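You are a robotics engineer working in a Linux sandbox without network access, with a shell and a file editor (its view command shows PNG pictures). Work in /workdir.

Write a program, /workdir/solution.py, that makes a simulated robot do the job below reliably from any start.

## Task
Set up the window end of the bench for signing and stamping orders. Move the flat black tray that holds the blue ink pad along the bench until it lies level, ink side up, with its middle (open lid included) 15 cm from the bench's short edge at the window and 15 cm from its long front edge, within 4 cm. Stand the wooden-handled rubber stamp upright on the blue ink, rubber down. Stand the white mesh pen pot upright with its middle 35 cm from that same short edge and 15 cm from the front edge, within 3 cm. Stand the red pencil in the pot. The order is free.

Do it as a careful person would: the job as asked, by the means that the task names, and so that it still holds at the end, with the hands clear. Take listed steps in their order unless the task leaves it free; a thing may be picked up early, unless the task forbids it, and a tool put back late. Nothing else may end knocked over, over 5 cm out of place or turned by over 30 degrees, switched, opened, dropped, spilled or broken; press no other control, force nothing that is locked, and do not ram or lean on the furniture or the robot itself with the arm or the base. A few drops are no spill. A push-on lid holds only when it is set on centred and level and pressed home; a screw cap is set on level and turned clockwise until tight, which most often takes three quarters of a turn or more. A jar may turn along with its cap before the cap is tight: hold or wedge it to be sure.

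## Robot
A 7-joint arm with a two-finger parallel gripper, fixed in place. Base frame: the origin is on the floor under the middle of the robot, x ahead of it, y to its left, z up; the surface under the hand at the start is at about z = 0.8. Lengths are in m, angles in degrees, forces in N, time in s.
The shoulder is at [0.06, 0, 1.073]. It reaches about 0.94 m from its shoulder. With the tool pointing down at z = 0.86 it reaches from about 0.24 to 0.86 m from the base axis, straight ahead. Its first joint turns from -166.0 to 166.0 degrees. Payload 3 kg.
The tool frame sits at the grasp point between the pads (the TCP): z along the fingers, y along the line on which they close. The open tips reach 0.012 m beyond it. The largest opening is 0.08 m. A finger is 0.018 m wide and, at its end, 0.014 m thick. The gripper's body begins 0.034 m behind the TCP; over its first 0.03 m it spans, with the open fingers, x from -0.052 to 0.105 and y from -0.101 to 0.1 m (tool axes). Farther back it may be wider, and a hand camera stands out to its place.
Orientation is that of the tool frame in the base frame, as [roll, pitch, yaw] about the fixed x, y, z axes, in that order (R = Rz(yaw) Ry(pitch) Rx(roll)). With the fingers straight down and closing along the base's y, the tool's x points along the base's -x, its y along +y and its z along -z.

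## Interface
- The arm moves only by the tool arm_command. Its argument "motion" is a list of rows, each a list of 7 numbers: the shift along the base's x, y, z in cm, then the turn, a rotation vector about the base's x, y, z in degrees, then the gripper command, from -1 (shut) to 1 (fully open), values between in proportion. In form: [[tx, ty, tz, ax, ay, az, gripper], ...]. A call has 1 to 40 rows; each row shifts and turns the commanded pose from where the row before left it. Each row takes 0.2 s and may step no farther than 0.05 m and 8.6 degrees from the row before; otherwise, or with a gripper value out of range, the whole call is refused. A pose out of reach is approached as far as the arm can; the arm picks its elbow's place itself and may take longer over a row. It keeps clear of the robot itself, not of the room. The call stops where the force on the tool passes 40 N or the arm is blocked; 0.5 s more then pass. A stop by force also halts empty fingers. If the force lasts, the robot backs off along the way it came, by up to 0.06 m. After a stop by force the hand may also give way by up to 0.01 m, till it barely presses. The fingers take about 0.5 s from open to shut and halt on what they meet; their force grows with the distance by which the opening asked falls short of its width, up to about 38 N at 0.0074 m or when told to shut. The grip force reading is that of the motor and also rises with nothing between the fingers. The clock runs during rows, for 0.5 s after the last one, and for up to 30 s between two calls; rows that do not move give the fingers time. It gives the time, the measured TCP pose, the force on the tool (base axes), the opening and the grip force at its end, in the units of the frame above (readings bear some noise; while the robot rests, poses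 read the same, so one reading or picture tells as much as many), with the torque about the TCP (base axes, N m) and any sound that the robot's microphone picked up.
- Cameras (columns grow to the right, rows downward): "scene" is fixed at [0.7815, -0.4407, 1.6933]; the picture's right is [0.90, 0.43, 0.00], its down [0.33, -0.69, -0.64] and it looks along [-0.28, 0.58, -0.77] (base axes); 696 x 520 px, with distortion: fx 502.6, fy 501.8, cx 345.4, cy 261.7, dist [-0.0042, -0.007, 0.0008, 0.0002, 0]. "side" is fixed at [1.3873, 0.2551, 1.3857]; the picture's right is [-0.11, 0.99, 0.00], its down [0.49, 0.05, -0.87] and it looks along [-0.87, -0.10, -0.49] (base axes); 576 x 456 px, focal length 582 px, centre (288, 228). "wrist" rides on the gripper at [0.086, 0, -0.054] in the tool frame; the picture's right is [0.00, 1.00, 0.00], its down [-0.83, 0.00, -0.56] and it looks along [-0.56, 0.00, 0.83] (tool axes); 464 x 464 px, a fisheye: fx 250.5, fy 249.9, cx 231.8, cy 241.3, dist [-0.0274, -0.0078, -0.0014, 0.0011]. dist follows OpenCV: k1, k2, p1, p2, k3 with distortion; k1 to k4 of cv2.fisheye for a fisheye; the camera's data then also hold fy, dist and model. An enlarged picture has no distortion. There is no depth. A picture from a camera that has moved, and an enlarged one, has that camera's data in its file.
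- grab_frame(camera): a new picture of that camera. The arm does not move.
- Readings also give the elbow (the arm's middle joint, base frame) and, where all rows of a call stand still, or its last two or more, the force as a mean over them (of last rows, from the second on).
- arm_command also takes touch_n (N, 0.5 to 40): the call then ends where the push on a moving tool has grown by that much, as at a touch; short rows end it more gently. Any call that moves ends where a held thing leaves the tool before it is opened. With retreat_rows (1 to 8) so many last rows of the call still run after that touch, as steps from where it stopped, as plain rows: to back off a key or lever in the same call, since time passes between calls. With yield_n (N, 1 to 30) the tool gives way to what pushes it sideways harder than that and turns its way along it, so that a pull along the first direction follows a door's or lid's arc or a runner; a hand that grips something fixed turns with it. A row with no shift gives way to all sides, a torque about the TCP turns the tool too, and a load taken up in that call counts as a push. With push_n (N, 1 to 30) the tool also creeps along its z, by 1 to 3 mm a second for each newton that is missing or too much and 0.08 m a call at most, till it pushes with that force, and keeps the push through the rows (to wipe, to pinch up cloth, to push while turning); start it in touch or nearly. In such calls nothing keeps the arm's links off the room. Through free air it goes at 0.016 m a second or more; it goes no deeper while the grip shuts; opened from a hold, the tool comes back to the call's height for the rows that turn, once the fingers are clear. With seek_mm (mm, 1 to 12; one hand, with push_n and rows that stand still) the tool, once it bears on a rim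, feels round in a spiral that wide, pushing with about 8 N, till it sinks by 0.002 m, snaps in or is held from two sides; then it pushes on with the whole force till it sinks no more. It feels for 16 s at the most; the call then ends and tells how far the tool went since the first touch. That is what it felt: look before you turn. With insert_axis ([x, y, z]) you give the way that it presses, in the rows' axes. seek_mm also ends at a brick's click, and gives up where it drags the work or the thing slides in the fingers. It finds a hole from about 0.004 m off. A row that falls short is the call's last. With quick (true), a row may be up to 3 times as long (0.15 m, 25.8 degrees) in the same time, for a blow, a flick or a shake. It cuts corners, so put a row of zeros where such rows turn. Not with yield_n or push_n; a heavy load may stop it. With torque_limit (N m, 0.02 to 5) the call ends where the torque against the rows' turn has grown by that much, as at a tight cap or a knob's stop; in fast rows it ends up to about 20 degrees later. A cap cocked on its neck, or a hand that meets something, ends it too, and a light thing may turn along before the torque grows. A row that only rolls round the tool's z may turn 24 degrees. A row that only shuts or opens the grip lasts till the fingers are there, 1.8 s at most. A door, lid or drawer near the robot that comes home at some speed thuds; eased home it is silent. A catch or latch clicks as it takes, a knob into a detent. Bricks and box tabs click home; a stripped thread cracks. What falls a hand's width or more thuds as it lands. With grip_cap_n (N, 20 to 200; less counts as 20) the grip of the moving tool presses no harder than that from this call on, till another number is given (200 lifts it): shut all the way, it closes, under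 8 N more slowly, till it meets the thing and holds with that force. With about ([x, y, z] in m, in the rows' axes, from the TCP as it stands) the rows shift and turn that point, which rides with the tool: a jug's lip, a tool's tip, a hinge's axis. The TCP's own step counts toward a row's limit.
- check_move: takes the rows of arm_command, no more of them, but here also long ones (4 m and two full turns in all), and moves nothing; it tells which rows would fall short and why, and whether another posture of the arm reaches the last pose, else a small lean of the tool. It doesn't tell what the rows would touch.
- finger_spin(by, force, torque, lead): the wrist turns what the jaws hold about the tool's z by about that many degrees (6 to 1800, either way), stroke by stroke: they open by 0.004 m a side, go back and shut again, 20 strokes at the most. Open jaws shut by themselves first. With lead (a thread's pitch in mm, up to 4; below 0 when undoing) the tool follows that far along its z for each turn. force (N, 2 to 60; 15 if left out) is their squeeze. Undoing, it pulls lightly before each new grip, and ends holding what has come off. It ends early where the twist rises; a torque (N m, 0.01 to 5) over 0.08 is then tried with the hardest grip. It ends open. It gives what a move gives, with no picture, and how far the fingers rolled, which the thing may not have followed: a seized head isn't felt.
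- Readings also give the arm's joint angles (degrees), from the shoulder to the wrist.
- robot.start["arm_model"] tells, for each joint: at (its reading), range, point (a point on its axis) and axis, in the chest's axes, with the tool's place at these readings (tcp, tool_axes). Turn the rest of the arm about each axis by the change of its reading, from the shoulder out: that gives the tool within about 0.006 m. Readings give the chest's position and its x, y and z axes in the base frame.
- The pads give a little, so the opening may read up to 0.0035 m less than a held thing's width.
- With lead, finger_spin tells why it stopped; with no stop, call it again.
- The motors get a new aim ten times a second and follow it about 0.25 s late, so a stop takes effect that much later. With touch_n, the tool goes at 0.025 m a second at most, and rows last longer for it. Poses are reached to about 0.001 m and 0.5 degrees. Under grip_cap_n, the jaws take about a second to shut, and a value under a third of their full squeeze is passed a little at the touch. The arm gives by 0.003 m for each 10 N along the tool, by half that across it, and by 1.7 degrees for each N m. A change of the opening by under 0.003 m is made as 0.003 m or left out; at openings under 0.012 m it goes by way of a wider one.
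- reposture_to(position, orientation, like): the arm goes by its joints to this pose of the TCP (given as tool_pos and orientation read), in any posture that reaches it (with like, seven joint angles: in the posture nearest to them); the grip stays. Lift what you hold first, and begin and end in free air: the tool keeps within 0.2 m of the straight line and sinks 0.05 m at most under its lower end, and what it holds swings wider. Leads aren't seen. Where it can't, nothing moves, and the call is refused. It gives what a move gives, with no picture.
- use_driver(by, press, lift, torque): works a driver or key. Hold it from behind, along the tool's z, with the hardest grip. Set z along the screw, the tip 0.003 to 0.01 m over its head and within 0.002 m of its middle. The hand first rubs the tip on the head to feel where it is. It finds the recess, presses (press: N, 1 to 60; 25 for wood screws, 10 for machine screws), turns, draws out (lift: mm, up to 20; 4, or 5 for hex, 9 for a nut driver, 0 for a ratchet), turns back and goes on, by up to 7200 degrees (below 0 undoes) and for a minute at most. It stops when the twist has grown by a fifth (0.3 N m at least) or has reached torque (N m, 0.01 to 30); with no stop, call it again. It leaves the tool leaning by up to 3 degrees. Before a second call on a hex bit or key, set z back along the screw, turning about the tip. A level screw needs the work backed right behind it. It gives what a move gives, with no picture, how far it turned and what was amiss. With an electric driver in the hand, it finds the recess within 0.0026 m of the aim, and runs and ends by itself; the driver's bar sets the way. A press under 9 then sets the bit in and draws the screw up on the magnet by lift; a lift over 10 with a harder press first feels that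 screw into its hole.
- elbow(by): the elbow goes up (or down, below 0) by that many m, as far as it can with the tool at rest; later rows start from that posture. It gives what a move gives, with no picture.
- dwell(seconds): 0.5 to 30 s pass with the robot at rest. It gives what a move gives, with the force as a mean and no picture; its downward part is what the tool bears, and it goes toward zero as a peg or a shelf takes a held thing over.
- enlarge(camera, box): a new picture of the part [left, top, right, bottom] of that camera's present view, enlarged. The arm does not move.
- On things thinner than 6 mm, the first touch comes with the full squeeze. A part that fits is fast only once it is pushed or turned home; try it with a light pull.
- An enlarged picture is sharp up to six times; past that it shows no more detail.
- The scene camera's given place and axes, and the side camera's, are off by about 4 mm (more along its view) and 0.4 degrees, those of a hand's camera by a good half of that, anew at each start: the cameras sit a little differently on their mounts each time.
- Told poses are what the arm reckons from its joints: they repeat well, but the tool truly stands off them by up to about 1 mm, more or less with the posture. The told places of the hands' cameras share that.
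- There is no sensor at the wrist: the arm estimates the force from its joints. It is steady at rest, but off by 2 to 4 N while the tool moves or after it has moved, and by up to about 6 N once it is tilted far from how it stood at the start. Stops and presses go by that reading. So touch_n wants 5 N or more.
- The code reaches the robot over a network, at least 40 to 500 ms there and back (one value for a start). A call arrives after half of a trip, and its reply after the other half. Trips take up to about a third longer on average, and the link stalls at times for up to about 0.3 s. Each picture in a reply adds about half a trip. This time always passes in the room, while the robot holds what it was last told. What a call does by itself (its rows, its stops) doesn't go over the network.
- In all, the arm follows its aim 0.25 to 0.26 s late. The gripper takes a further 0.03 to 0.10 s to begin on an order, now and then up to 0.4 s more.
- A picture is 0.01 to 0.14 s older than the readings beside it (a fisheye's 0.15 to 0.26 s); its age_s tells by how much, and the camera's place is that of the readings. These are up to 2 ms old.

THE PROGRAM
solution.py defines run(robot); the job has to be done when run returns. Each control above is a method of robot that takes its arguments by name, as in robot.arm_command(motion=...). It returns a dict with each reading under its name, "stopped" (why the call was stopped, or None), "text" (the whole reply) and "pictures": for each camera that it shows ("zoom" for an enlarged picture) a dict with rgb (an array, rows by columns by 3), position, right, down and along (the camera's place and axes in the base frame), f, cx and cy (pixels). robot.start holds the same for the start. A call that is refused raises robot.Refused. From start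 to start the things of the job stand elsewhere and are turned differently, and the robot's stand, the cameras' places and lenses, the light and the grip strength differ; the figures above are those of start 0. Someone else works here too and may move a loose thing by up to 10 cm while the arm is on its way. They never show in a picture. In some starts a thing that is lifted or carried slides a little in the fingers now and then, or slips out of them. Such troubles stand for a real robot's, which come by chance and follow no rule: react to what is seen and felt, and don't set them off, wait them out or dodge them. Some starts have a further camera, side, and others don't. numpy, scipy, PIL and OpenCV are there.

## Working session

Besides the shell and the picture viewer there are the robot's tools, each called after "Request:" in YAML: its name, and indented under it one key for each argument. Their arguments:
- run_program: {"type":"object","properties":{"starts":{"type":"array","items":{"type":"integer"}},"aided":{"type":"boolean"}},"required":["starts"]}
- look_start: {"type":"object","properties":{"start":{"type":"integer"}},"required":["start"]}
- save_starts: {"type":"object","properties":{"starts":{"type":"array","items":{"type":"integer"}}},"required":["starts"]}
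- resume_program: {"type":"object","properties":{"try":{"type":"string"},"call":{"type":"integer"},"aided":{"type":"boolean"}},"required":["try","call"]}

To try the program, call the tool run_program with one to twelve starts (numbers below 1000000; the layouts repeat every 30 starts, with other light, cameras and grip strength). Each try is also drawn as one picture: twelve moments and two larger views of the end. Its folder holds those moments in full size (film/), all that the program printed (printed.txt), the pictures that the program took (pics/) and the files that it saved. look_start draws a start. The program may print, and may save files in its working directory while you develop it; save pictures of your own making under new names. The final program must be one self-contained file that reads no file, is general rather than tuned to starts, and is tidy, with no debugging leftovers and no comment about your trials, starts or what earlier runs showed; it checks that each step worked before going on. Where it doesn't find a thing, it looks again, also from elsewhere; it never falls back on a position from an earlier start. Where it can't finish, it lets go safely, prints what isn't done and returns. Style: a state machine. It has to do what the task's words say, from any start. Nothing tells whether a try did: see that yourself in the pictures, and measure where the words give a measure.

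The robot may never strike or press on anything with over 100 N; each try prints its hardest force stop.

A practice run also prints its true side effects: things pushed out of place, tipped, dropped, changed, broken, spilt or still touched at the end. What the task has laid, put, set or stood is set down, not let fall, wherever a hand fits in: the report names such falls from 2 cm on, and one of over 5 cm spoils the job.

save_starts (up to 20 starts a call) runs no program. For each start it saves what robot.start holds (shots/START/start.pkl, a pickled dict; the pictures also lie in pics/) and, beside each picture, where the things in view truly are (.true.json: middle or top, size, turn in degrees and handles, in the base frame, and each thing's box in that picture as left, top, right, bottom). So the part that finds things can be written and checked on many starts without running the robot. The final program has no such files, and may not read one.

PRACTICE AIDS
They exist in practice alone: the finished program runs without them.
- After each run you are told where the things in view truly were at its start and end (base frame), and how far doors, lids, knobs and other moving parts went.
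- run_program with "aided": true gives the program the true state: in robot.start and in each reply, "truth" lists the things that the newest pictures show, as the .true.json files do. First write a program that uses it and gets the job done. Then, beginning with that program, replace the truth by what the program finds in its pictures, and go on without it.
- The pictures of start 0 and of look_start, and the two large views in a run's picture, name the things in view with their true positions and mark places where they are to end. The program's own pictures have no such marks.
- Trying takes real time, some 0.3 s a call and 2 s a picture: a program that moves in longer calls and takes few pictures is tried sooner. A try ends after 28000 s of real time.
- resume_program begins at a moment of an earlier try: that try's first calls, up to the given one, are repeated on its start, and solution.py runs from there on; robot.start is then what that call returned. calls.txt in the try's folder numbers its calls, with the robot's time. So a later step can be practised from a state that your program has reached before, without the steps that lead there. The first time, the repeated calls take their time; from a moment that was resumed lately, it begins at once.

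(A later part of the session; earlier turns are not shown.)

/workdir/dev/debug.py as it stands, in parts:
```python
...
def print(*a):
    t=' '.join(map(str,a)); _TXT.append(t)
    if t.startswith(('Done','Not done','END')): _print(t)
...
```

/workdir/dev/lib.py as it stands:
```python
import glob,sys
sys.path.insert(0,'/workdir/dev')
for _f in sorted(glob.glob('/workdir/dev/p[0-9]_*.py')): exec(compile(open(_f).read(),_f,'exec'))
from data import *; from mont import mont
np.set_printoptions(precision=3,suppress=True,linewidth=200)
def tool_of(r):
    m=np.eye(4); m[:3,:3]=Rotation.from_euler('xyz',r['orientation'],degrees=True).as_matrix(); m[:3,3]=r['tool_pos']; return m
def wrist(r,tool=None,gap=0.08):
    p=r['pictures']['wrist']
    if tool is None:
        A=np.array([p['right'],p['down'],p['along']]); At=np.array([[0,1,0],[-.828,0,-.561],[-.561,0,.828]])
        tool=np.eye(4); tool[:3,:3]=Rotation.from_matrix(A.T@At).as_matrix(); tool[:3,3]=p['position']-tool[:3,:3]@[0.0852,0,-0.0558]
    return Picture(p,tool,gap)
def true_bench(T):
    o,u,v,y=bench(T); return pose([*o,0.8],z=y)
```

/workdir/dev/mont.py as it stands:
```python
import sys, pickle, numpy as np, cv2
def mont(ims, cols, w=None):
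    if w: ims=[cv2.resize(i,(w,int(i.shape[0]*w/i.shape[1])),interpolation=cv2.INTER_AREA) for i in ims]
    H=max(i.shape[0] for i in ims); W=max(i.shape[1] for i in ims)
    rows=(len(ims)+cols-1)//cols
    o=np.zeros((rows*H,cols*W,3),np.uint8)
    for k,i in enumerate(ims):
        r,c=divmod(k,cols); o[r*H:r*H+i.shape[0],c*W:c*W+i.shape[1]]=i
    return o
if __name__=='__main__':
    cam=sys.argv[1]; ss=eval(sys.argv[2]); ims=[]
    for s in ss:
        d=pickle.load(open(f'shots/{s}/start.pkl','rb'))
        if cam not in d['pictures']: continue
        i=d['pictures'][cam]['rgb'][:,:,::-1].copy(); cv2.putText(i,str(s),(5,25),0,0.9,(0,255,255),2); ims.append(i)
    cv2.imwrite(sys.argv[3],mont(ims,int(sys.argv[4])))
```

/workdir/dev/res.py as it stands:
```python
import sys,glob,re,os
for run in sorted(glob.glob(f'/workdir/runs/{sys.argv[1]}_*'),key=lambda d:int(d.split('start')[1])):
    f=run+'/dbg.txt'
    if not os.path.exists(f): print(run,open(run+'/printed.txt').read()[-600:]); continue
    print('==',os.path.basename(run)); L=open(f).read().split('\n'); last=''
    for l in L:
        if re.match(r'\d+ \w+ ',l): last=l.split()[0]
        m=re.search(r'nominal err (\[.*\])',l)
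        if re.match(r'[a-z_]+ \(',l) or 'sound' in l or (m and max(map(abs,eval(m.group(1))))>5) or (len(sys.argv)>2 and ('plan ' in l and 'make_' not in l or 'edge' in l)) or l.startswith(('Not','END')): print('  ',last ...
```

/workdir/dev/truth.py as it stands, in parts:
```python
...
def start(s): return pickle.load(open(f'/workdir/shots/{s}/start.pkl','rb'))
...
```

```bash
cd /workdir/dev; python res.py 011 v
```

```text
== 011_start0
   0 edge 0.207 n5
   0 edge 0.112 n3
   0 edge 0.000 n3
   0 edge 0.105 n3
   0 edge 0.200 n3
   34 plan stamp cost 0.29 room 17 to [0.54, 0.14, 0.01] tilt 0/0 n 8 cpu 2.8
   42 grasp (stamp): stopped in row 3: the held thing left the tool; the commanded pose is now the measured one
   59 plan stamp cost 0.41 room 17 to [0.54, 0.14, 0.01] tilt 0/0 n 7 cpu 4.8
   86 plan tray cost 0.21 room 26 to [0.15, 0.15, 0.0] tilt 0/0 n 18 cpu 0.1
   119 plan pot cost 0.01 room 48 to [0.35, 0.15, 0.0] tilt 0/0 n 16 cpu 0.2
   156 plan pencil cost 1.00 room 21 to [0.34, 0.15, 0.08] tilt 22/44 n 34 cpu 0.7
   199 END t 323.9 tries {'stamp': 3, 'tray': 1, 'pot': 1, 'pencil': 1} cpu 22
== 011_start1
   0 edge 0.205 n5
   0 edge 0.189 n3
   0 edge 0.003 n3
   0 edge 0.185 n3
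   0 edge 0.128 n3
   33 plan stamp cost 0.41 room 17 to [0.63, 0.11, 0.01] tilt 0/0 n 10 cpu 5.7
   60 plan tray cost 0.22 room 19 to [0.15, 0.15, 0.0] tilt 0/0 n 17 cpu 0.1
   91 plan pot cost 0.19 room 30 to [0.35, 0.15, 0.0] tilt 0/0 n 19 cpu 1.2
   122 plan pencil cost 1.06 room 21 to [0.34, 0.14, 0.08] tilt 22/44 n 34 cpu 2.0
   163 END t 232.2 tries {'stamp': 1, 'tray': 1, 'pot': 1, 'pencil': 1} cpu 23
== 011_start3
   0 edge 0.200 n5
   0 edge 0.120 n3
   0 edge 0.000 n3
   0 edge 0.121 n3
   0 edge 0.157 n3
   34 plan stamp cost 0.58 room 17 to [0.56, 0.06, 0.01] tilt 0/0 n 6 cpu 2.0
   61 plan tray cost 0.15 room 26 to [0.15, 0.15, 0.0] tilt 0/0 n 19 cpu 0.1
   91 plan pot cost 0.14 room 49 to [0.35, 0.15, 0.0] tilt 0/0 n 25 cpu 0.8
   124 plan pencil cost 0.91 room 21 to [0.33, 0.15, 0.08] tilt 32/34 n 37 cpu 0.3
   132 grasp (pencil): the fingers did not get hold of it
   143 plan pencil cost 0.66 room 21 to [0.33, 0.15, 0.08] tilt 32/34 n 37 cpu 0.3
   186 END t 280.0 tries {'stamp': 1, 'tray': 1, 'pot': 1, 'pencil': 2} cpu 17
== 011_start4
   0 edge 0.205 n5
   0 edge 0.188 n3
   0 edge 0.000 n3
   0 edge 0.182 n3
   0 edge 0.178 n3
   34 plan tray cost 0.14 room 18 to [0.15, 0.15, 0.0] tilt 0/0 n 19 cpu 0.2
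   64 plan stamp cost 1.31 room 8 to [0.32, 0.28, 0.0] tilt 36/36 n 8 cpu 2.4
   91 plan stamp cost 0.67 room 17 to [0.12, 0.13, 0.01] tilt 30/30 n 19 cpu 0.4
   122 plan pot cost 0.24 room 17 to [0.35, 0.15, 0.0] tilt 0/0 n 25 cpu 1.8
   156 plan pencil cost 0.80 room 21 to [0.34, 0.15, 0.08] tilt 22/44 n 29 cpu 0.7
   164 carry (pencil): it has slipped out of the fingers
   181 plan pencil cost 0.80 room 21 to [0.34, 0.15, 0.08] tilt 22/44 n 29 cpu 0.6
   227 plan pot cost 0.33 room 14 to [0.35, 0.15, 0.0] tilt 15/15 n 2 cpu 0.2
   260 END t 337.8 tries {'tray': 1, 'stamp': 2, 'pot': 2, 'pencil': 3} cpu 26
== 011_start6
   0 edge 0.178 n5
   0 edge 0.127 n3
   0 edge 0.000 n3
   0 edge 0.123 n3
   0 edge 0.174 n3
   32 plan stamp cost 0.28 room 17 to [0.51, 0.09, 0.01] tilt 0/0 n 12 cpu 2.7
   62 plan tray cost 0.16 room 26 to [0.15, 0.15, 0.0] tilt 0/0 n 13 cpu 0.1
   96 plan pot cost 0.02 room 52 to [0.35, 0.15, 0.0] tilt 0/0 n 15 cpu 0.2
   126 plan pencil cost 0.89 room 21 to [0.34, 0.15, 0.08] tilt 22/44 n 27 cpu 2.3
   134 carry (pencil): stopped in row 10: the held thing left the tool; the commanded pose is now the measured one
   152 plan pencil cost 0.66 room 21 to [0.34, 0.15, 0.08] tilt 22/44 n 21 cpu 0.2
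   152 approach (pencil): it has moved
   166 plan pencil cost 2.37 room 7 to [0.36, 0.15, 0.09] tilt 32/44 n 22 cpu 5.0
   174 carry (pencil): it has slipped out of the fingers
   194 plan pencil cost 2.09 room 12 to [0.35, 0.14, 0.08] tilt 22/44 n 24 cpu 3.3
   202 grasp (pencil): the fingers did not get hold of it
   213 plan pencil cost 2.05 room 12 to [0.35, 0.14, 0.08] tilt 22/44 n 24 cpu 3.4
   221 grasp (pencil): the fingers did not get hold of it
   232 plan pencil cost 2.05 room 12 to [0.35, 0.14, 0.08] tilt 22/44 n 24 cpu 1.6
   240 grasp (pencil): the fingers did not get hold of it
   251 plan pencil cost 1.94 room 13 to [0.35, 0.14, 0.08] tilt 22/44 n 24 cpu 2.6
   259 grasp (pencil): the fingers did not get hold of it
   273 Not done: the pencil is not standing in the pot.
   273 END t 365.6 tries {'stamp': 1, 'tray': 1, 'pot': 1, 'pencil': 9} cpu 36
== 011_start7
   0 edge 0.167 n5
   0 edge 0.192 n3
   0 edge 0.000 n3
   0 edge 0.188 n3
   0 edge 0.148 n3
   32 plan tray cost 0.10 room 29 to [0.15, 0.15, 0.0] tilt 0/0 n 16 cpu 0.2
   62 plan stamp cost 0.51 room 17 to [0.13, 0.12, 0.01] tilt 15/15 n 17 cpu 0.3
   97 plan pot cost 0.12 room 57 to [0.35, 0.15, 0.0] tilt 0/0 n 16 cpu 0.7
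   126 plan pencil cost 1.15 room 12 to [0.36, 0.16, 0.08] tilt 32/34 n 36 cpu 2.1
   134 carry (pencil): stopped in row 5: the held thing left the tool; the commanded pose is now the measured one
   148 recover (pencil): the arm fell short
   150 recover (pencil): the arm fell short
   151 recover (pencil): the arm fell short
   152 recover (pencil): the arm fell short
   153 recover (pencil): the arm fell short
   154 recover (pencil): the arm fell short
   155 recover (pencil): the arm fell short
   156 recover (pencil): the arm fell short
   157 recover (pencil): the arm fell short
   158 recover (pencil): the arm fell short
   159 recover (pencil): the arm fell short
   160 recover (pencil): the arm fell short
   161 recover (pencil): the arm fell short
   162 recover (pencil): the arm fell short
   163 recover (pencil): the arm fell short
   164 recover (pencil): the arm fell short
   165 recover (pencil): the arm fell short
   166 recover (pencil): the arm fell short
   167 recover (pencil): the arm fell short
   168 recover (pencil): the arm fell short
   178 Not done: the pencil is not standing in the pot.
   178 END t 221.1 tries {'tray': 1, 'stamp': 1, 'pot': 1, 'pencil': 22} cpu 14
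== 011_start8
   0 edge 0.206 n5
   0 edge 0.190 n3
   0 edge 0.000 n3
   0 edge 0.185 n3
   0 edge 0.219 n3
   33 plan tray cost 0.14 room 30 to [0.15, 0.15, 0.0] tilt 0/0 n 17 cpu 0.2
   64 plan stamp cost 0.25 room 17 to [0.15, 0.18, 0.01] tilt 0/0 n 22 cpu 0.3
   98 plan pot cost 0.01 room 60 to [0.35, 0.15, 0.0] tilt 0/0 n 25 cpu 0.2
   132 plan pencil cost 1.18 room 21 to [0.36, 0.15, 0.08] tilt 22/44 n 33 cpu 3.2
   173 END t 229.4 tries {'tray': 1, 'stamp': 1, 'pot': 1, 'pencil': 1} cpu 14
== 011_start10
   0 edge 0.175 n5
   0 edge 0.139 n3
   0 edge 0.000 n3
   0 edge 0.116 n3
   0 edge 0.145 n3
   32 plan tray cost 0.10 room 38 to [0.15, 0.15, 0.0] tilt 0/0 n 18 cpu 0.1
   62 plan stamp cost 1.07 room 8 to [0.35, 0.24, 0.0] tilt 25/25 n 4 cpu 3.0
   92 plan stamp cost 0.21 room 17 to [0.18, 0.17, 0.01] tilt 0/0 n 13 cpu 0.3
   123 plan pot cost 0.03 room 27 to [0.35, 0.15, 0.0] tilt 0/0 n 21 cpu 0.2
   131 carry (pot): it has slipped out of the fingers
   153 plan pot cost 0.03 room 72 to [0.35, 0.15, 0.0] tilt 0/0 n 6 cpu 0.2
   180 plan pencil cost 0.85 room 21 to [0.34, 0.15, 0.08] tilt 22/44 n 31 cpu 1.6
   221 END t 347.8 tries {'tray': 1, 'stamp': 2, 'pot': 3, 'pencil': 1} cpu 21
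```

```bash
cd /workdir/runs; sed -n '/^124 make_plan/,/^160/p' 011_start3/dbg.txt | cut -c1-170; echo ======; sed -n '/^126 make_plan/,/^232/p' 011_start6/dbg.txt | cut -c1-170; echo ======; sed -n '/^126 make_plan/,/^152/p' 011_start7/dbg.txt | cut -c1-170
```

```text
124 make_plan pencil t=174 j=[11, 38, -21, 74, 14, 70, -7]
   plan pencil cost 0.91 room 21 to [0.33, 0.15, 0.08] tilt 32/34 n 37 cpu 0.3
124 approach pencil t=174 j=[11, 38, -21, 74, 14, 70, -7]
132 grasp pencil t=188 j=[11, 49, -13, 86, -27, 21, -119]
   feel left 5.1 z 0.8151 f [2.0, 1.1, 0.3]
     136 arm_command stopped in row 1: the force on the tool passed its limit at 40 N (the readings are from after the stop); the commanded pose is now the measured one [
grasp (pencil): the fingers did not get hold of it
136 recover pencil t=195 j=[8, 57, -11, 78, -26, 21, -121]
139 inspect pencil t=200 j=[13, 38, -13, 96, -30, 23, -117]
   pencil at [1.044, 0.196, 0.004] tilt 0 err [-2, 2, 0]
143 make_plan pencil t=208 j=[10, 38, -20, 73, 12, 72, -6]
   plan pencil cost 0.66 room 21 to [0.33, 0.15, 0.08] tilt 32/34 n 37 cpu 0.3
143 approach pencil t=208 j=[10, 38, -20, 73, 12, 72, -6]
151 grasp pencil t=221 j=[12, 52, -13, 80, -28, 30, -108]
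   feel left 5.1 z 0.8151 f [0.9, -0.5, 1.3]
   held gap 0.0054 nominal err [-2, -1, 1]
   held gap 0.0054 nominal err [-1, -1, 1]
   held gap 0.0054 nominal err [-1, 0, 1]
   held gap 0.0053 nominal err [0, -1, 1]
   held gap 0.0053 nominal err [0, -1, 2]
   held gap 0.0053 nominal err [1, -1, 2]
173 place pencil t=251 j=[42, 2, 9, 122, 39, 62, -110]
   feel left 1.0 z 0.9971 f [-1.1, 1.2, 2.3]
   feel left 19.7 z 0.9340 f [-0.4, 0.3, 1.3]
177 review pencil t=265 j=[38, 6, 1, 120, 36, 67, -120]
   pot at [0.363, 0.149, 0.0] tilt 0 err [-2, -2, 0]
   pencil at [0.344, 0.147, 0.074] tilt 52 err [-3, 0, -1]
180 check pencil t=268 j=[38, 6, 1, 120, 36, 67, -120]
186 finish None t=280 j=[44, 1, 13, 120, 0, 60, 93]
Done.
END t 280.0 tries {'stamp': 1, 'tray': 1, 'pot': 1, 'pencil': 2} cpu 17
======
126 make_plan pencil t=153 j=[22, 17, -23, 106, 8, 59, -5]
   plan pencil cost 0.89 room 21 to [0.34, 0.15, 0.08] tilt 22/44 n 27 cpu 2.3
126 approach pencil t=153 j=[22, 17, -23, 106, 8, 59, -5]
134 grasp pencil t=165 j=[24, 24, -15, 123, -30, 29, -85]
   feel left 5.0 z 0.8149 f [-1.0, 0.7, 3.9]
   held gap 0.0061 nominal err [0, -1, 1]
     142 arm_command stopped in row 10: the held thing left the tool; the commanded pose is now the measured one [32.9, 27.5, -8.3, 119.3, -34.6, 30.9, -79.3]
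carry (pencil): stopped in row 10: the held thing left the tool; the commanded pose is now the measured one
142 recover pencil t=177 j=[33, 28, -8, 119, -35, 31, -79]
145 review pencil t=181 j=[34, 15, -4, 122, -31, 42, -82]
   pencil at [0.669, 0.158, 0.004] tilt 0 err [-1, -1, 0]
148 inspect pencil t=183 j=[34, 15, -4, 122, -31, 42, -82]
152 make_plan pencil t=190 j=[29, 17, -15, 104, 5, 59, -3]
   plan pencil cost 0.66 room 21 to [0.34, 0.15, 0.08] tilt 22/44 n 21 cpu 0.2
152 approach pencil t=190 j=[29, 17, -15, 104, 5, 59, -3]
   pencil at [0.655, 0.239, 0.004] tilt 0 err [-2, 0, 0]
approach (pencil): it has moved
160 recover pencil t=200 j=[33, 25, -8, 120, -33, 33, -80]
162 inspect pencil t=203 j=[34, 15, -6, 121, -30, 42, -82]
166 make_plan pencil t=210 j=[32, 30, -15, 85, 8, 66, -5]
   plan pencil cost 2.37 room 7 to [0.36, 0.15, 0.09] tilt 32/44 n 22 cpu 5.0
166 approach pencil t=210 j=[32, 30, -15, 85, 8, 66, -5]
174 grasp pencil t=225 j=[2, 45, 10, 87, 33, 52, -108]
   feel left 5.7 z 0.8153 f [-0.1, -0.7, 1.6]
     178 arm_command stopped in row 1: the force on the tool passed its limit at 40 N (the readings are from after the stop); the commanded pose is now the measured one [
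carry (pencil): it has slipped out of the fingers
181 recover pencil t=234 j=[3, 47, 11, 86, 32, 51, -108]
184 review pencil t=238 j=[-2, 38, 10, 86, 30, 60, -107]
   pencil at [0.66, 0.255, 0.004] tilt 0 err [1, -1, 0]
191 inspect pencil t=246 j=[30, 36, -13, 73, 8, 72, -3]
194 make_plan pencil t=248 j=[30, 33, -13, 80, 8, 68, -4]
   plan pencil cost 2.09 room 12 to [0.35, 0.14, 0.08] tilt 22/44 n 24 cpu 3.3
194 approach pencil t=248 j=[30, 33, -13, 80, 8, 68, -4]
202 grasp pencil t=261 j=[7, 43, 6, 89, 25, 44, -90]
   feel left 5.1 z 0.8149 f [1.0, -0.6, 1.3]
grasp (pencil): the fingers did not get hold of it
206 recover pencil t=268 j=[8, 49, 7, 85, 24, 42, -92]
209 inspect pencil t=272 j=[4, 38, 6, 89, 22, 51, -91]
   pencil at [0.662, 0.257, 0.004] tilt 0 err [1, -1, 0]
213 make_plan pencil t=278 j=[30, 32, -13, 81, 7, 67, -4]
   plan pencil cost 2.05 room 12 to [0.35, 0.14, 0.08] tilt 22/44 n 24 cpu 3.4
213 approach pencil t=278 j=[30, 32, -13, 81, 7, 67, -4]
221 grasp pencil t=290 j=[6, 43, 7, 89, 24, 44, -90]
   feel left 5.2 z 0.8148 f [1.1, 0.1, 1.2]
grasp (pencil): the fingers did not get hold of it
225 recover pencil t=296 j=[7, 49, 8, 85, 23, 42, -91]
228 inspect pencil t=301 j=[4, 38, 7, 90, 22, 50, -90]
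   pencil at [0.663, 0.261, 0.004] tilt 0 err [1, 0, 0]
232 make_plan pencil t=306 j=[28, 32, -9, 80, 5, 68, -3]
======
126 make_plan pencil t=158 j=[7, 36, -6, 73, 4, 71, -2]
   plan pencil cost 1.15 room 12 to [0.36, 0.16, 0.08] tilt 32/34 n 36 cpu 2.1
126 approach pencil t=158 j=[7, 36, -6, 73, 4, 71, -2]
134 grasp pencil t=172 j=[0, 45, -10, 88, 51, 50, 73]
   feel left 5.5 z 0.8149 f [-2.2, 2.0, -0.1]
   held gap 0.0062 nominal err [-2, -3, 1]
   held gap 0.0062 nominal err [1, -4, 0]
   held gap 0.0059 nominal err [3, -1, 0]
     148 arm_command stopped in row 5: the held thing left the tool; the commanded pose is now the measured one [22.5, 52.1, 3.1, 70.5, 0.8, 89.3, 5.9]
carry (pencil): stopped in row 5: the held thing left the tool; the commanded pose is now the measured one
148 recover pencil t=190 j=[22, 52, 3, 70, 1, 89, 6]
recover (pencil): the arm fell short
150 recover pencil t=193 j=[23, 70, 3, 26, 0, 116, 6]
recover (pencil): the arm fell short
151 recover pencil t=194 j=[23, 70, 3, 27, 0, 116, 6]
recover (pencil): the arm fell short
152 recover pencil t=194 j=[23, 70, 3, 27, 0, 116, 6]
```

```bash
cd /workdir/dev; python runlog.py 011_start6 134 222 6 330
```

```text
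18
```

View /workdir/m1.png

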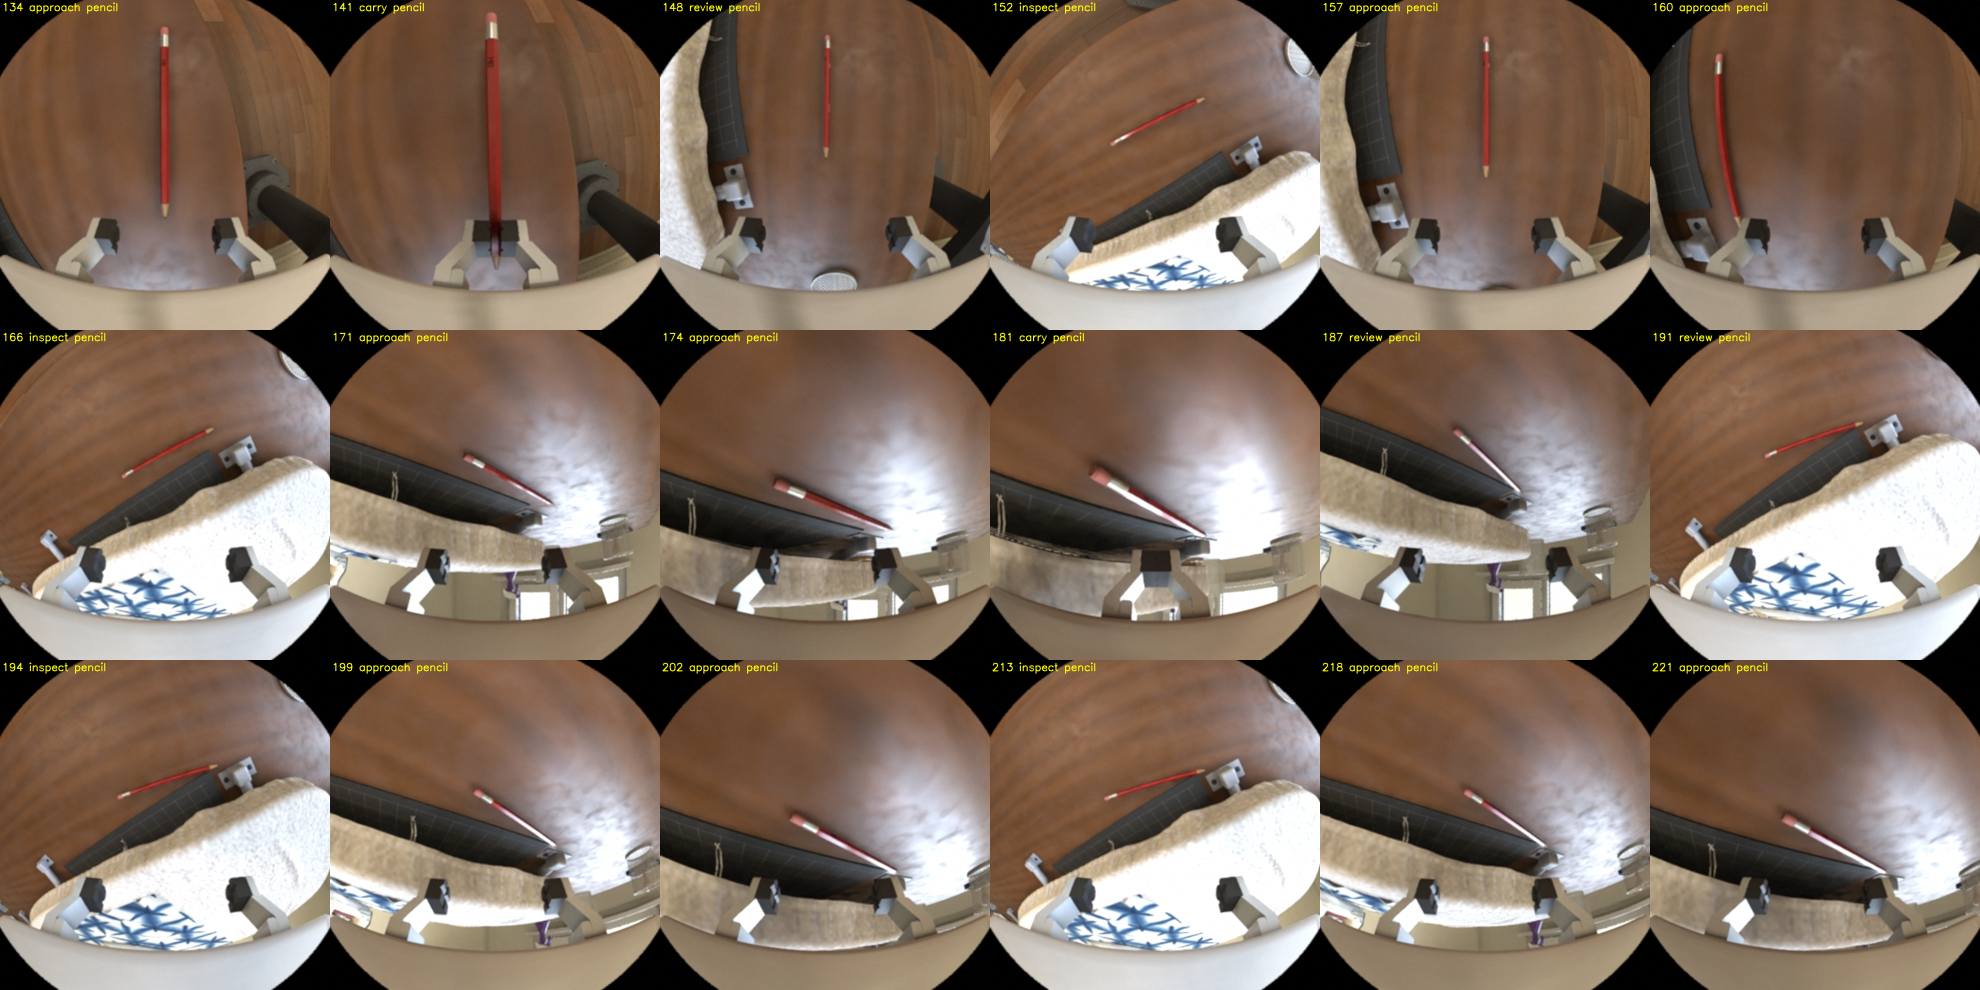

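```bash
cd /workdir; sed -n 133,138p runs/011_start3/calls.txt; cat > solution.py <<'E'
import numpy as np
def run(robot):
    def show(tag,r): print(tag,r['tool_pos'],r['orientation'],r['wrist_force'],r['finger_gap'],r['finger_force'],r['stopped'])
    show('start',robot.start); robot.grab_frame(camera='wrist')
    for g in (0.05,0.04,0.03,0.02,0.012,0.0):
        r=robot.arm_command(motion=[[0,0,0,0,0,0,g/0.04-1]]); show(g,r)
        z=robot.enlarge(camera='wrist',box=[110,200,350,440])
        print([(t['centre'],t['yaw']) for t in z.get('truth',[]) if t['name']=='pencil'])
E
```

```text
133 189.0 s arm_command
134 192.7 s arm_command
135 193.7 s arm_command
136 195.1 s arm_command
137 196.2 s arm_command
138 198.2 s arm_command
```

Request:
resume_program:
  try: "011_start3"
  call: 135
  aided: true

```text
start 3: the program ran to its end; ended at 203 s after 13 calls; force stops 1, the hardest at 40 N; side effects: pencil is still touched; picture: runs/012_start3/film.png
truly, at the start (base frame, m): ink pad middle [0.503, 0.188, 0.808], turned -139.0 degrees; bench left end top [0.325, 0.523, 0.8], turned -45.0 degrees; rubber stamp middle [0.462, 0.33, 0.839], turned 57.0 degrees; ink pad top [0.479, 0.215, 0.814], turned -139.0 degrees; pen pot middle [0.754, -0.028, 0.849], turned 141.0 degrees; pencil middle [0.901, -0.052, 0.804], turned 125.0 degrees
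truly, at the end (base frame, m): ink pad middle [0.254, 0.566, 0.808], turned -105.0 degrees; bench left end top [0.325, 0.523, 0.8], turned -45.0 degrees; rubber stamp middle [0.219, 0.575, 0.853], turned 72.0 degrees; ink pad top [0.219, 0.575, 0.814], turned -105.0 degrees; pen pot middle [0.394, 0.423, 0.849], turned 141.0 degrees; pencil middle [0.917, -0.036, 0.804], turned 150.0 degrees; cutting mat middle [0.895, 0.338, 0.801], turned -35.0 degrees
truly, parts that move: water mist bottle trigger turns from 0 (shut) to 20 (open) degrees: -0 at the start, -0 to -0 on the way, -0 at the end
start [0.8666, -0.0091, 0.816] [179.9, -32.1, -32.4] [1.2, 1.1, 0.7] 0.0597 0.1 None
0.05 [0.8666, -0.0091, 0.816] [179.9, -32.1, -32.4] [1.1, 1.2, 0.6] 0.0497 0.0 None
[([0.901, -0.052, 0.804], 125.0)]
0.04 [0.8666, -0.0091, 0.816] [179.9, -32.1, -32.4] [1.3, 1.4, 0.6] 0.0397 0.1 None
[([0.901, -0.052, 0.804], 125.0)]
0.03 [0.8666, -0.0091, 0.816] [179.9, -32.1, -32.4] [1.5, 1.4, 0.7] 0.0297 0.0 None
[([0.901, -0.052, 0.804], 125.0)]
0.02 [0.8666, -0.0091, 0.816] [179.9, -32.1, -32.4] [1.2, 1.3, 0.9] 0.0197 0.0 None
[([0.901, -0.052, 0.804], 125.0)]
0.012 [0.8666, -0.0091, 0.816] [179.9, -32.1, -32.4] [1.5, 1.2, 0.7] 0.0117 0.1 None
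[([0.9, -0.053, 0.804], 126.0)]
0.0 [0.8669, -0.0087, 0.8178] [-180.0, -32.2, -32.4] [0.0, -0.2, 2.8] 0.0053 38.0 None
[([0.917, -0.036, 0.804], 150.0)]
```

```bash
cd /workdir; cat > solution.py <<'E'
import numpy as np
def run(robot):
    def show(tag,r): print(tag,r['t'],r['tool_pos'],r['wrist_force'],r['finger_gap'],r['finger_force'],r['stopped'])
    r=robot.arm_command(motion=[[0,0,0,0,0,0,-1]],grip_cap_n=20); show('cap',r)
    r=robot.dwell(seconds=0.5); show('dwell',r)
    r=robot.arm_command(motion=[[0,0,1,0,0,0,-1]]); show('lift',r)
    r=robot.arm_command(motion=[[0,0,1,0,0,0,-1]],grip_cap_n=200); show('full',r)
    z=robot.enlarge(camera='wrist',box=[160,270,310,420])
    print([(t['centre'],t['yaw']) for t in z.get('truth',[]) if t['name']=='pencil'])
    robot.enlarge(camera='side',box=[0,100,300,400]) if 'side' in robot.start['pictures'] else None
E
```

```text
(no output)
```

Request:
resume_program:
  try: "011_start3"
  call: 135
  aided: true

```text
start 3: the program ran to its end; ended at 201 s after 5 calls; force stops 0; side effects: pencil is still touched; picture: runs/013_start3/film.png
truly, at the start (base frame, m): ink pad middle [0.503, 0.188, 0.808], turned -139.0 degrees; bench left end top [0.325, 0.523, 0.8], turned -45.0 degrees; rubber stamp middle [0.462, 0.33, 0.839], turned 57.0 degrees; ink pad top [0.479, 0.215, 0.814], turned -139.0 degrees; pen pot middle [0.754, -0.028, 0.849], turned 141.0 degrees; pencil middle [0.901, -0.052, 0.804], turned 125.0 degrees
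truly, at the end (base frame, m): ink pad middle [0.254, 0.566, 0.808], turned -105.0 degrees; bench left end top [0.325, 0.523, 0.8], turned -45.0 degrees; rubber stamp middle [0.219, 0.575, 0.853], turned 72.0 degrees; ink pad top [0.219, 0.575, 0.814], turned -105.0 degrees; pen pot middle [0.394, 0.423, 0.849], turned 141.0 degrees; pencil middle [0.914, -0.041, 0.821], turned 145.0 degrees; cutting mat middle [0.895, 0.338, 0.801], turned -35.0 degrees
cap 197.3 [0.8672, -0.0089, 0.8185] [1.0, 1.0, 3.2] 0.0055 19.9 None
dwell 198.6 [0.8671, -0.009, 0.8185] [0.9, 1.0, 3.1] 0.0055 19.7 None
lift 199.5 [0.8659, -0.0095, 0.8255] [-0.3, -0.1, -0.5] 0.0055 19.8 None
full 200.9 [0.8665, -0.0092, 0.8358] [2.2, -0.8, -0.1] 0.0052 38.2 None
[([0.914, -0.041, 0.821], 145.0)]
```

```bash
cd /workdir; ls runs/013_start3/pics runs/012_start3/pics | tr '\n' ' '; python - <<'E'
import sys,glob,cv2
sys.path.insert(0,'dev')
from mont import mont
f=sorted(glob.glob('runs/012_start3/pics/*zoom*.png')); g=sorted(glob.glob('runs/013_start3/pics/*zoom*.png'))
cv2.imwrite('m1.png',mont([cv2.imread(x) for x in [f[1],f[4],f[5],g[0]]],2,800))
E
```

```text
runs/012_start3/pics: 165_wrist.json 165_wrist.png 167_zoom.json 167_zoom.png 169_zoom.json 169_zoom.png 171_zoom.json 171_zoom.png 173_zoom.json 173_zoom.png 175_zoom.json 175_zoom.png 177_zoom.json 177_zoom.png  runs/013_start3/pics: 169_zoom.json 169_zoom.png 
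```

View /workdir/m1.png

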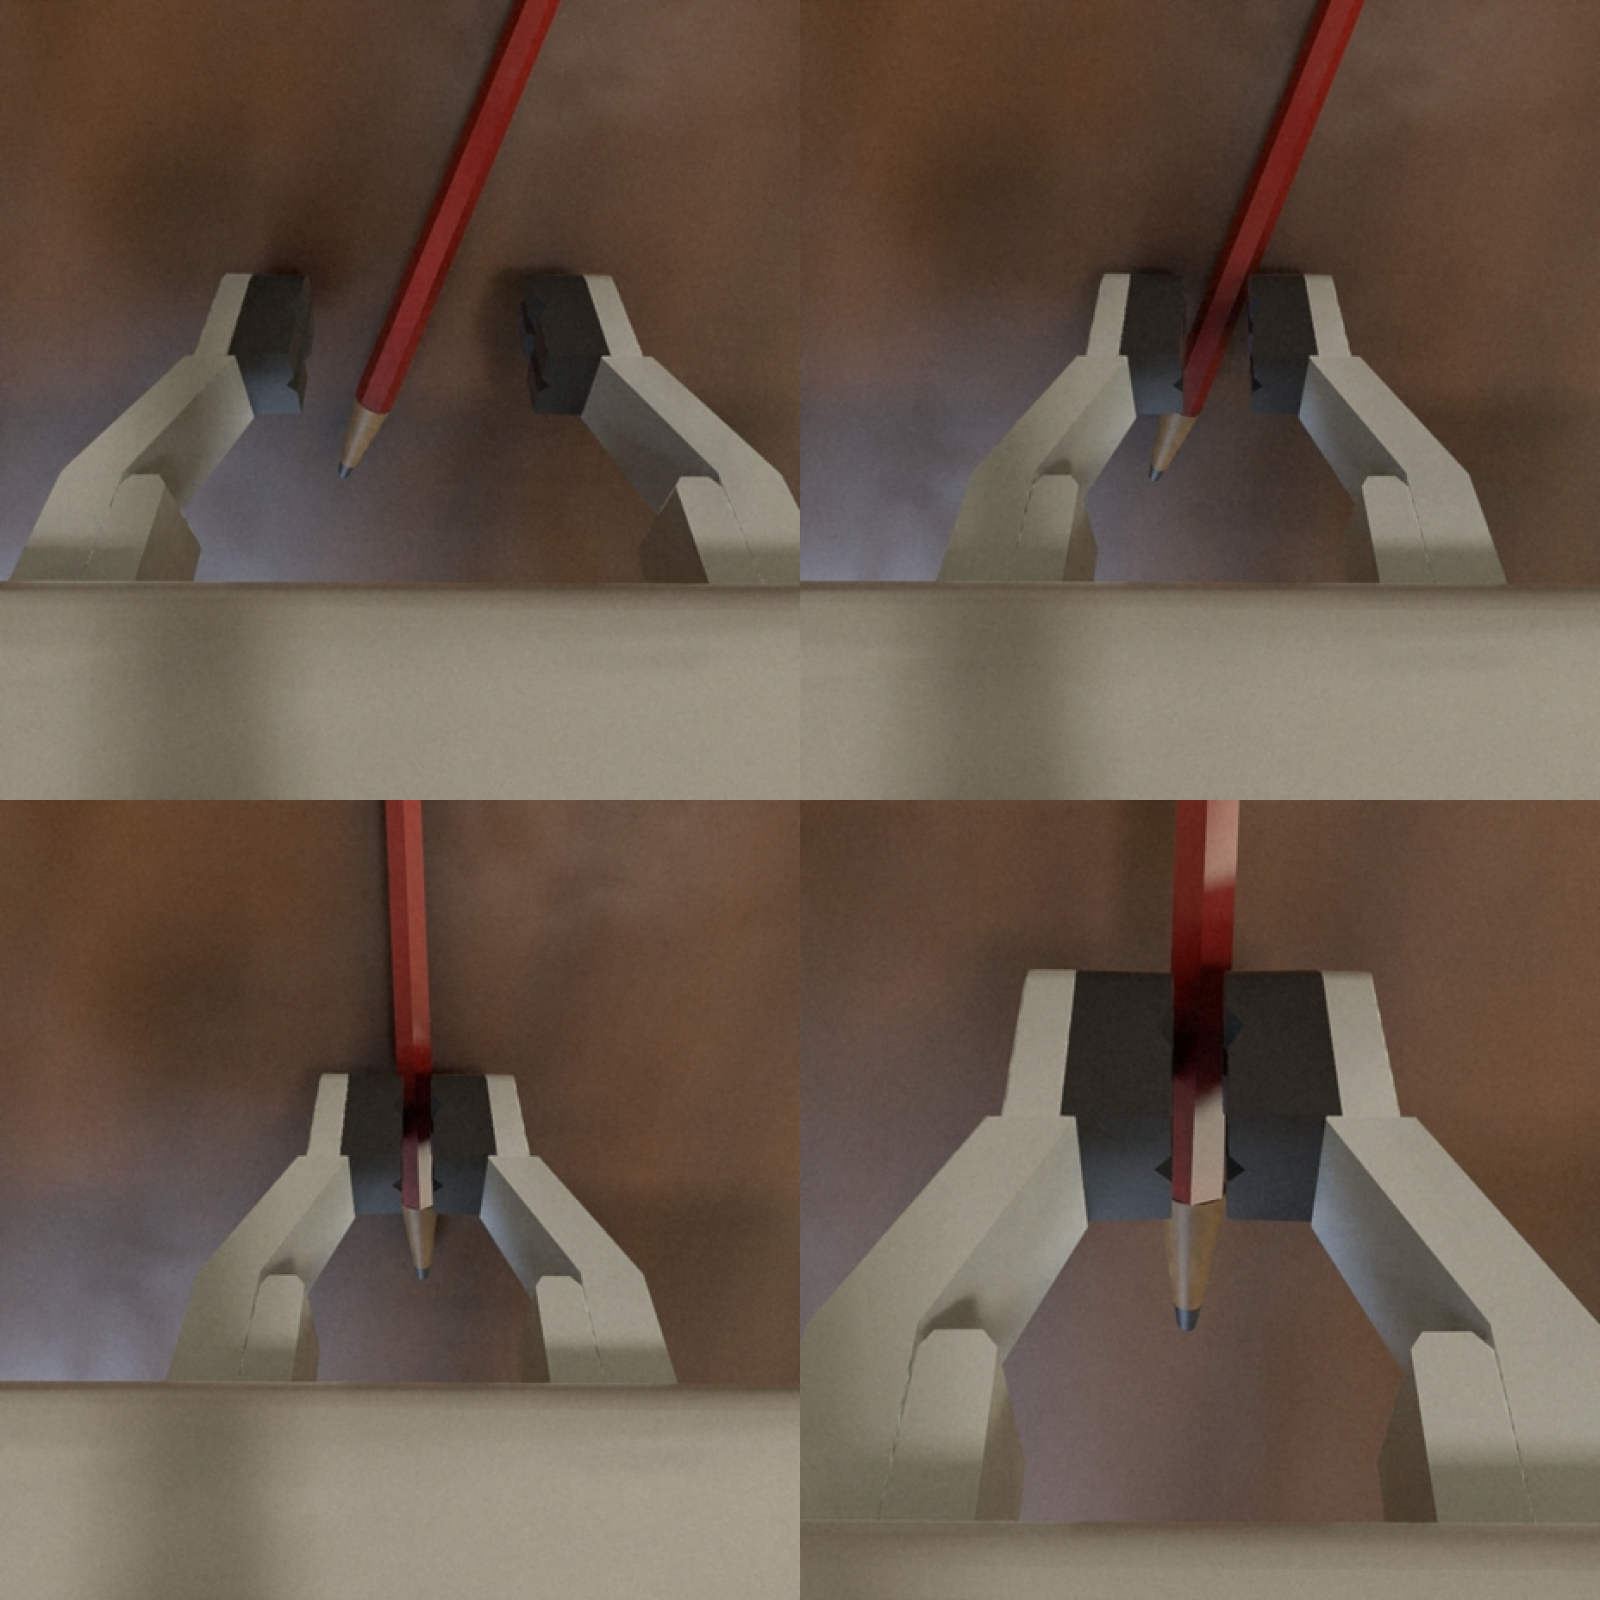

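```bash
cd /workdir; cat > solution.py <<'E'
import numpy as np
from scipy.spatial.transform import Rotation as Ro
def run(robot):
    S={'r':robot.start}
    def cmd(rows,**k): S['r']=robot.arm_command(motion=rows,**k); return S['r']
    def pen():
        z=robot.enlarge(camera='wrist',box=[160,270,310,420]); return [t['centre'] for t in z.get('truth',[]) if t['name']=='pencil']
    def lean(by,g):
        R=Ro.from_euler('xyz',S['r']['orientation'],degrees=True).as_matrix(); n=int(abs(by)/6)+1
        cmd([[0,0,0,*(R[:,1]*by/n),g]]*n)
    def trial(tag,back,cap,shut=-1):
        g=-0.4
        cmd([[0,0,-0.2,0,0,0,g]]*20,touch_n=6); z0=S['r']['tool_pos'][2]
        if back: cmd([[0,0,back/10,0,0,0,g]])
        z1=S['r']['tool_pos'][2]
        r=cmd([[0,0,0,0,0,0,shut]],grip_cap_n=cap); z2=r['tool_pos'][2]; f=r['wrist_force'][2]; st=r['stopped'] and 'STOP'
        cmd([[0,0,0.5,0,0,0,-1]]*3); cmd([[0,0,0,0,0,0,-1]]*3,grip_cap_n=200); r=S['r']; p=pen()
        print(tag,'pitch',r['orientation'][1],f'back {back} cap {cap} touch {z0} before {1000*(z1-z0):.1f} after {1000*(z2-z0):.1f} f {f} {st} gap {r["finger_gap"]} pencil over corner',p and round(1000*(p[0][2]-0.8-(r['tool_pos'][2]-z0)),1))
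        cmd([[0,0,-0.2,0,0,0,-1]]*20,touch_n=6); cmd([[0,0,0,0,0,0,g]]); cmd([[0,0,2,0,0,0,g]])
    cmd([[0,0,0,0,0,0,-1]],grip_cap_n=20); cmd([[0,0,0,0,0,0,-0.4]]); cmd([[0,0,2,0,0,0,-0.4]])
    for k in range(3):
        trial('a',1,200); trial('b',1,20); trial('c',0,20); trial('d',-1,20)
        lean(-10 if False else 10*np.sign(-S['r']['orientation'][1])*-1*-1*1,-0.4) if False else None
        R=Ro.from_euler('xyz',S['r']['orientation'],degrees=True).as_matrix()
        lean(10 if (Ro.from_rotvec(R[:,1]*0.1).as_matrix()@R)[2,2]<R[2,2] else -10,-0.4)
E
```

```text
(no output)
```

Request:
resume_program:
  try: "011_start3"
  call: 135
  aided: true

```text
start 3: the program ran to its end; ended at 371 s after 111 calls; force stops 0; side effects: none; picture: runs/014_start3/film.png
truly, at the start (base frame, m): ink pad middle [0.503, 0.188, 0.808], turned -139.0 degrees; bench left end top [0.325, 0.523, 0.8], turned -45.0 degrees; rubber stamp middle [0.462, 0.33, 0.839], turned 57.0 degrees; ink pad top [0.479, 0.215, 0.814], turned -139.0 degrees; pen pot middle [0.754, -0.028, 0.849], turned 141.0 degrees; pencil middle [0.901, -0.052, 0.804], turned 125.0 degrees
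truly, at the end (base frame, m): ink pad middle [0.254, 0.566, 0.808], turned -105.0 degrees; bench left end top [0.325, 0.523, 0.8], turned -45.0 degrees; rubber stamp middle [0.219, 0.575, 0.853], turned 72.0 degrees; ink pad top [0.219, 0.575, 0.814], turned -105.0 degrees; pen pot middle [0.394, 0.423, 0.849], turned 141.0 degrees; pencil middle [0.917, -0.041, 0.804], turned 147.0 degrees; cutting mat middle [0.895, 0.338, 0.801], turned -35.0 degrees
a pitch -32.3 back 1 cap 200 touch 0.815 before 1.2 after 1.1 f 0.7 None gap 0.0054 pencil over corner 3.4
b pitch -32.3 back 1 cap 20 touch 0.815 before 1.1 after 0.9 f -0.4 None gap 0.0054 pencil over corner 2.9
c pitch -32.3 back 0 cap 20 touch 0.815 before 0.0 after 0.0 f 0.5 None gap 0.0056 pencil over corner 3.6
d pitch -32.0 back -1 cap 20 touch 0.815 before 0.0 after 0.0 f 3.8 None gap 0.0056 pencil over corner 4.0
a pitch -22.0 back 1 cap 200 touch 0.8146 before 1.1 after 1.2 f -0.4 None gap 0.0054 pencil over corner 2.4
b pitch -22.1 back 1 cap 20 touch 0.8144 before 1.0 after 1.1 f -1.1 None gap 0.0054 pencil over corner 3.3
c pitch -22.0 back 0 cap 20 touch 0.8146 before 0.0 after -0.1 f 0.2 None gap 0.0054 pencil over corner 4.4
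d pitch -22.0 back -1 cap 20 touch 0.8143 before 0.0 after 0.0 f 4.1 None gap 0.0054 pencil over corner 3.7
a pitch -12.2 back 1 cap 200 touch 0.8136 before 1.4 after 1.3 f 1.1 None gap 0.0053 pencil over corner 3.1
b pitch -12.2 back 1 cap 20 touch 0.8134 before 1.1 after 0.7 f 1.6 None gap 0.0055 pencil over corner 3.1
c pitch -12.2 back 0 cap 20 touch 0.8135 before 0.0 after 0.1 f -0.1 None gap 0.0053 pencil over corner 2.7
d pitch -12.1 back -1 cap 20 touch 0.8135 before 0.0 after 0.0 f 3.6 None gap 0.0053 pencil over corner 4.3
```

```bash
cd /workdir/runs; sed -n '/^181 make_plan/,/^END/p' 011_start4/dbg.txt | cut -c1-150 | head -42; sed -n '/^123 make_plan/,/^180/p' 011_start10/dbg.txt | cut -c1-150 | head -24;  sed -n '/^42 grasp/,/^86/p' 011_start0/dbg.txt | cut -c1-150 | head -12; grep -h -A3 "place pencil" 011_*/dbg.txt | grep "feel left [12][0-9]"; grep -h -A1 "review pencil" 011_*/dbg.txt | grep "pot at"
```

```text
181 make_plan pencil t=232 j=[-25, 23, -21, 96, 9, 62, -6]
   plan pencil cost 0.80 room 21 to [0.34, 0.15, 0.08] tilt 22/44 n 29 cpu 0.6
181 approach pencil t=232 j=[-25, 23, -21, 96, 9, 62, -6]
189 grasp pencil t=241 j=[-23, 48, -14, 77, -9, 68, -52]
   feel left 5.3 z 0.8148 f [1.8, 0.5, -0.3]
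   held gap 0.0067 nominal err [3, 0, 1]
   held gap 0.0067 nominal err [2, 4, 1]
   held gap 0.0067 nominal err [0, 4, 3]
   held gap 0.0067 nominal err [1, -1, 5]
   held gap 0.0067 nominal err [1, -1, 4]
208 place pencil t=263 j=[-21, 2, 18, 123, 44, 74, -123]
   feel left 0.9 z 0.9971 f [2.1, -2.2, -1.6]
   feel left 18.6 z 0.9335 f [0.1, -2.6, -1.5]
212 review pencil t=276 j=[-27, 12, 11, 115, 37, 78, -132]
   pot at [0.367, 0.15, 0.0] tilt 0 err [-1, -1, 0]
   pencil at [0.34, 0.149, 0.074] tilt 52 err [-2, 12, -1]
215 check pencil t=278 j=[-27, 12, 11, 115, 37, 78, -132]
     217 reposture_to None [-21.0, -1.3, 31.2, 121.5, 0.7, 59.4, 9.8]
   pencil at [0.36, 0.146, 0.078] tilt 57 err [-5, -8, 3]
     220 reposture_to None [-21.0, -1.3, 31.2, 121.5, 0.7, 59.4, 9.8]
     222 reposture_to None [3.6, -3.6, 3.8, 124.5, 0.4, 59.0, 87.2]
224 inspect pot t=295 j=[4, -4, 4, 124, 0, 59, 87]
   pencil at [0.351, 0.151, 0.076] tilt 55 err [0, 0, 1]
227 make_plan pot t=299 j=[1, -2, -2, 128, 0, 53, 0]
   plan pot cost 0.33 room 14 to [0.35, 0.15, 0.0] tilt 15/15 n 2 cpu 0.2
227 approach pot t=299 j=[1, -2, -2, 128, 0, 53, 0]
   pencil at [0.351, 0.154, 0.074] tilt 52 err [3, 0, -1]
235 grasp pot t=308 j=[-3, 9, -4, 127, 12, 56, 30]
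   feel left 0.6 z 0.8838 f [1.1, -1.8, -0.1]
   held gap 0.0032 nominal err [2, 1, 1]
   pencil at [0.343, 0.158, 0.101] tilt 56 err [13, 11, 3]
   held gap 0.0032 nominal err [2, 1, 1]
244 place pot t=318 j=[2, 10, -6, 130, 14, 52, 31]
   feel left 25.0 z 0.8840 f [1.2, -0.6, 1.7]
247 review pot t=324 j=[1, 6, -8, 122, 11, 64, 32]
   pencil at [0.311, 0.168, 0.004] tilt 0 err [23, 25, -71]
   pot at [0.352, 0.148, 0.0] tilt 0 err [-1, -1, 0]
250 inspect pencil t=326 j=[1, 6, -8, 122, 11, 64, 32]
   pencil at [0.336, 0.145, 0.077] tilt 55 err [0, 0, 2]
254 check pencil t=331 j=[8, 2, -2, 125, 0, 54, 0]
   pencil at [0.336, 0.148, 0.074] tilt 52 err [3, 1, -1]
260 finish None t=338 j=[7, -4, 1, 124, 0, 59, 88]
123 make_plan pot t=191 j=[8, 27, 0, 88, 0, 65, 0]
   plan pot cost 0.03 room 27 to [0.35, 0.15, 0.0] tilt 0/0 n 21 cpu 0.2
123 approach pot t=191 j=[8, 27, 0, 88, 0, 65, 0]
131 grasp pot t=202 j=[2, 35, 3, 88, -2, 56, -25]
   feel left 1.0 z 0.8831 f [1.5, -0.9, 1.4]
   held gap 0.0031 nominal err [-2, 1, 0]
   held gap 0.0031 nominal err [-2, 1, 0]
carry (pot): it has slipped out of the fingers
143 recover pot t=220 j=[21, 7, 13, 137, -2, 37, 5]
146 review pot t=225 j=[21, 2, 13, 135, 0, 43, 4]
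   pot at [0.469, 0.165, 0.0] tilt 0 err [-2, 1, 0]
149 inspect pot t=227 j=[21, 2, 13, 135, 0, 43, 4]
153 make_plan pot t=232 j=[23, -4, 15, 131, 1, 53, -1]
   plan pot cost 0.03 room 72 to [0.35, 0.15, 0.0] tilt 0/0 n 6 cpu 0.2
153 approach pot t=232 j=[23, -4, 15, 131, 1, 53, -1]
160 grasp pot t=241 j=[20, 4, 13, 137, -1, 40, 5]
   feel left 1.1 z 0.8831 f [1.2, 0.3, 1.9]
   held gap 0.0029 nominal err [-2, 1, -1]
   held gap 0.0029 nominal err [-1, 2, -1]
169 place pot t=254 j=[28, 4, 20, 142, -2, 35, 19]
   feel left 24.5 z 0.8835 f [0.6, -0.6, 2.0]
172 review pot t=261 j=[28, -6, 20, 138, 3, 48, 16]
   pot at [0.35, 0.15, 0.0] tilt 0 err [-3, 1, 0]
175 inspect pencil t=264 j=[28, -6, 20, 138, 3, 48, 16]
42 grasp stamp t=64 j=[40, 0, 7, 148, 0, 33, -6]
   feel left 1.1 z 0.8549 f [0.1, 0.2, 2.0]
     46 arm_command stopped in row 3: the held thing left the tool; the commanded pose is now the measured one [39.0, 1.9, 7.9, 148.1, -0.1, 30.0, -6.
grasp (stamp): stopped in row 3: the held thing left the tool; the commanded pose is now the measured one
46 recover stamp t=72 j=[39, 2, 8, 148, 0, 30, -6]
49 review stamp t=77 j=[39, -7, 8, 146, 2, 40, -7]
   stamp at [0.395, 0.107, 0.0] tilt 0 err [1, -1, 0]
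56 inspect tray t=84 j=[37, -15, 9, 141, 3, 54, 3]
59 make_plan tray t=88 j=[27, -10, 0, 138, 0, 52, 0]
   plan stamp cost 0.41 room 17 to [0.54, 0.14, 0.01] tilt 0/0 n 7 cpu 4.8
59 approach stamp t=88 j=[27, -10, 0, 138, 0, 52, 0]
67 grasp stamp t=105 j=[45, 0, 2, 147, 0, 33, -95]
   feel left 22.0 z 0.9362 f [2.0, 0.3, -1.3]
   feel left 17.1 z 0.9321 f [-1.8, -0.2, -0.8]
   feel left 22.0 z 0.9361 f [0.5, -2.2, 0.4]
   feel left 19.7 z 0.9340 f [-0.4, 0.3, 1.3]
   feel left 18.6 z 0.9335 f [0.1, -2.6, -1.5]
   feel left 18.5 z 0.9336 f [1.3, 0.9, -1.6]
   pot at [0.363, 0.154, 0.0] tilt 0 err [0, -2, 0]
   pot at [0.363, 0.149, 0.0] tilt 0 err [-2, -2, 0]
   pot at [0.367, 0.15, 0.0] tilt 0 err [-1, -1, 0]
   pot at [0.337, 0.151, 0.0] tilt 0 err [0, 1, 0]
```

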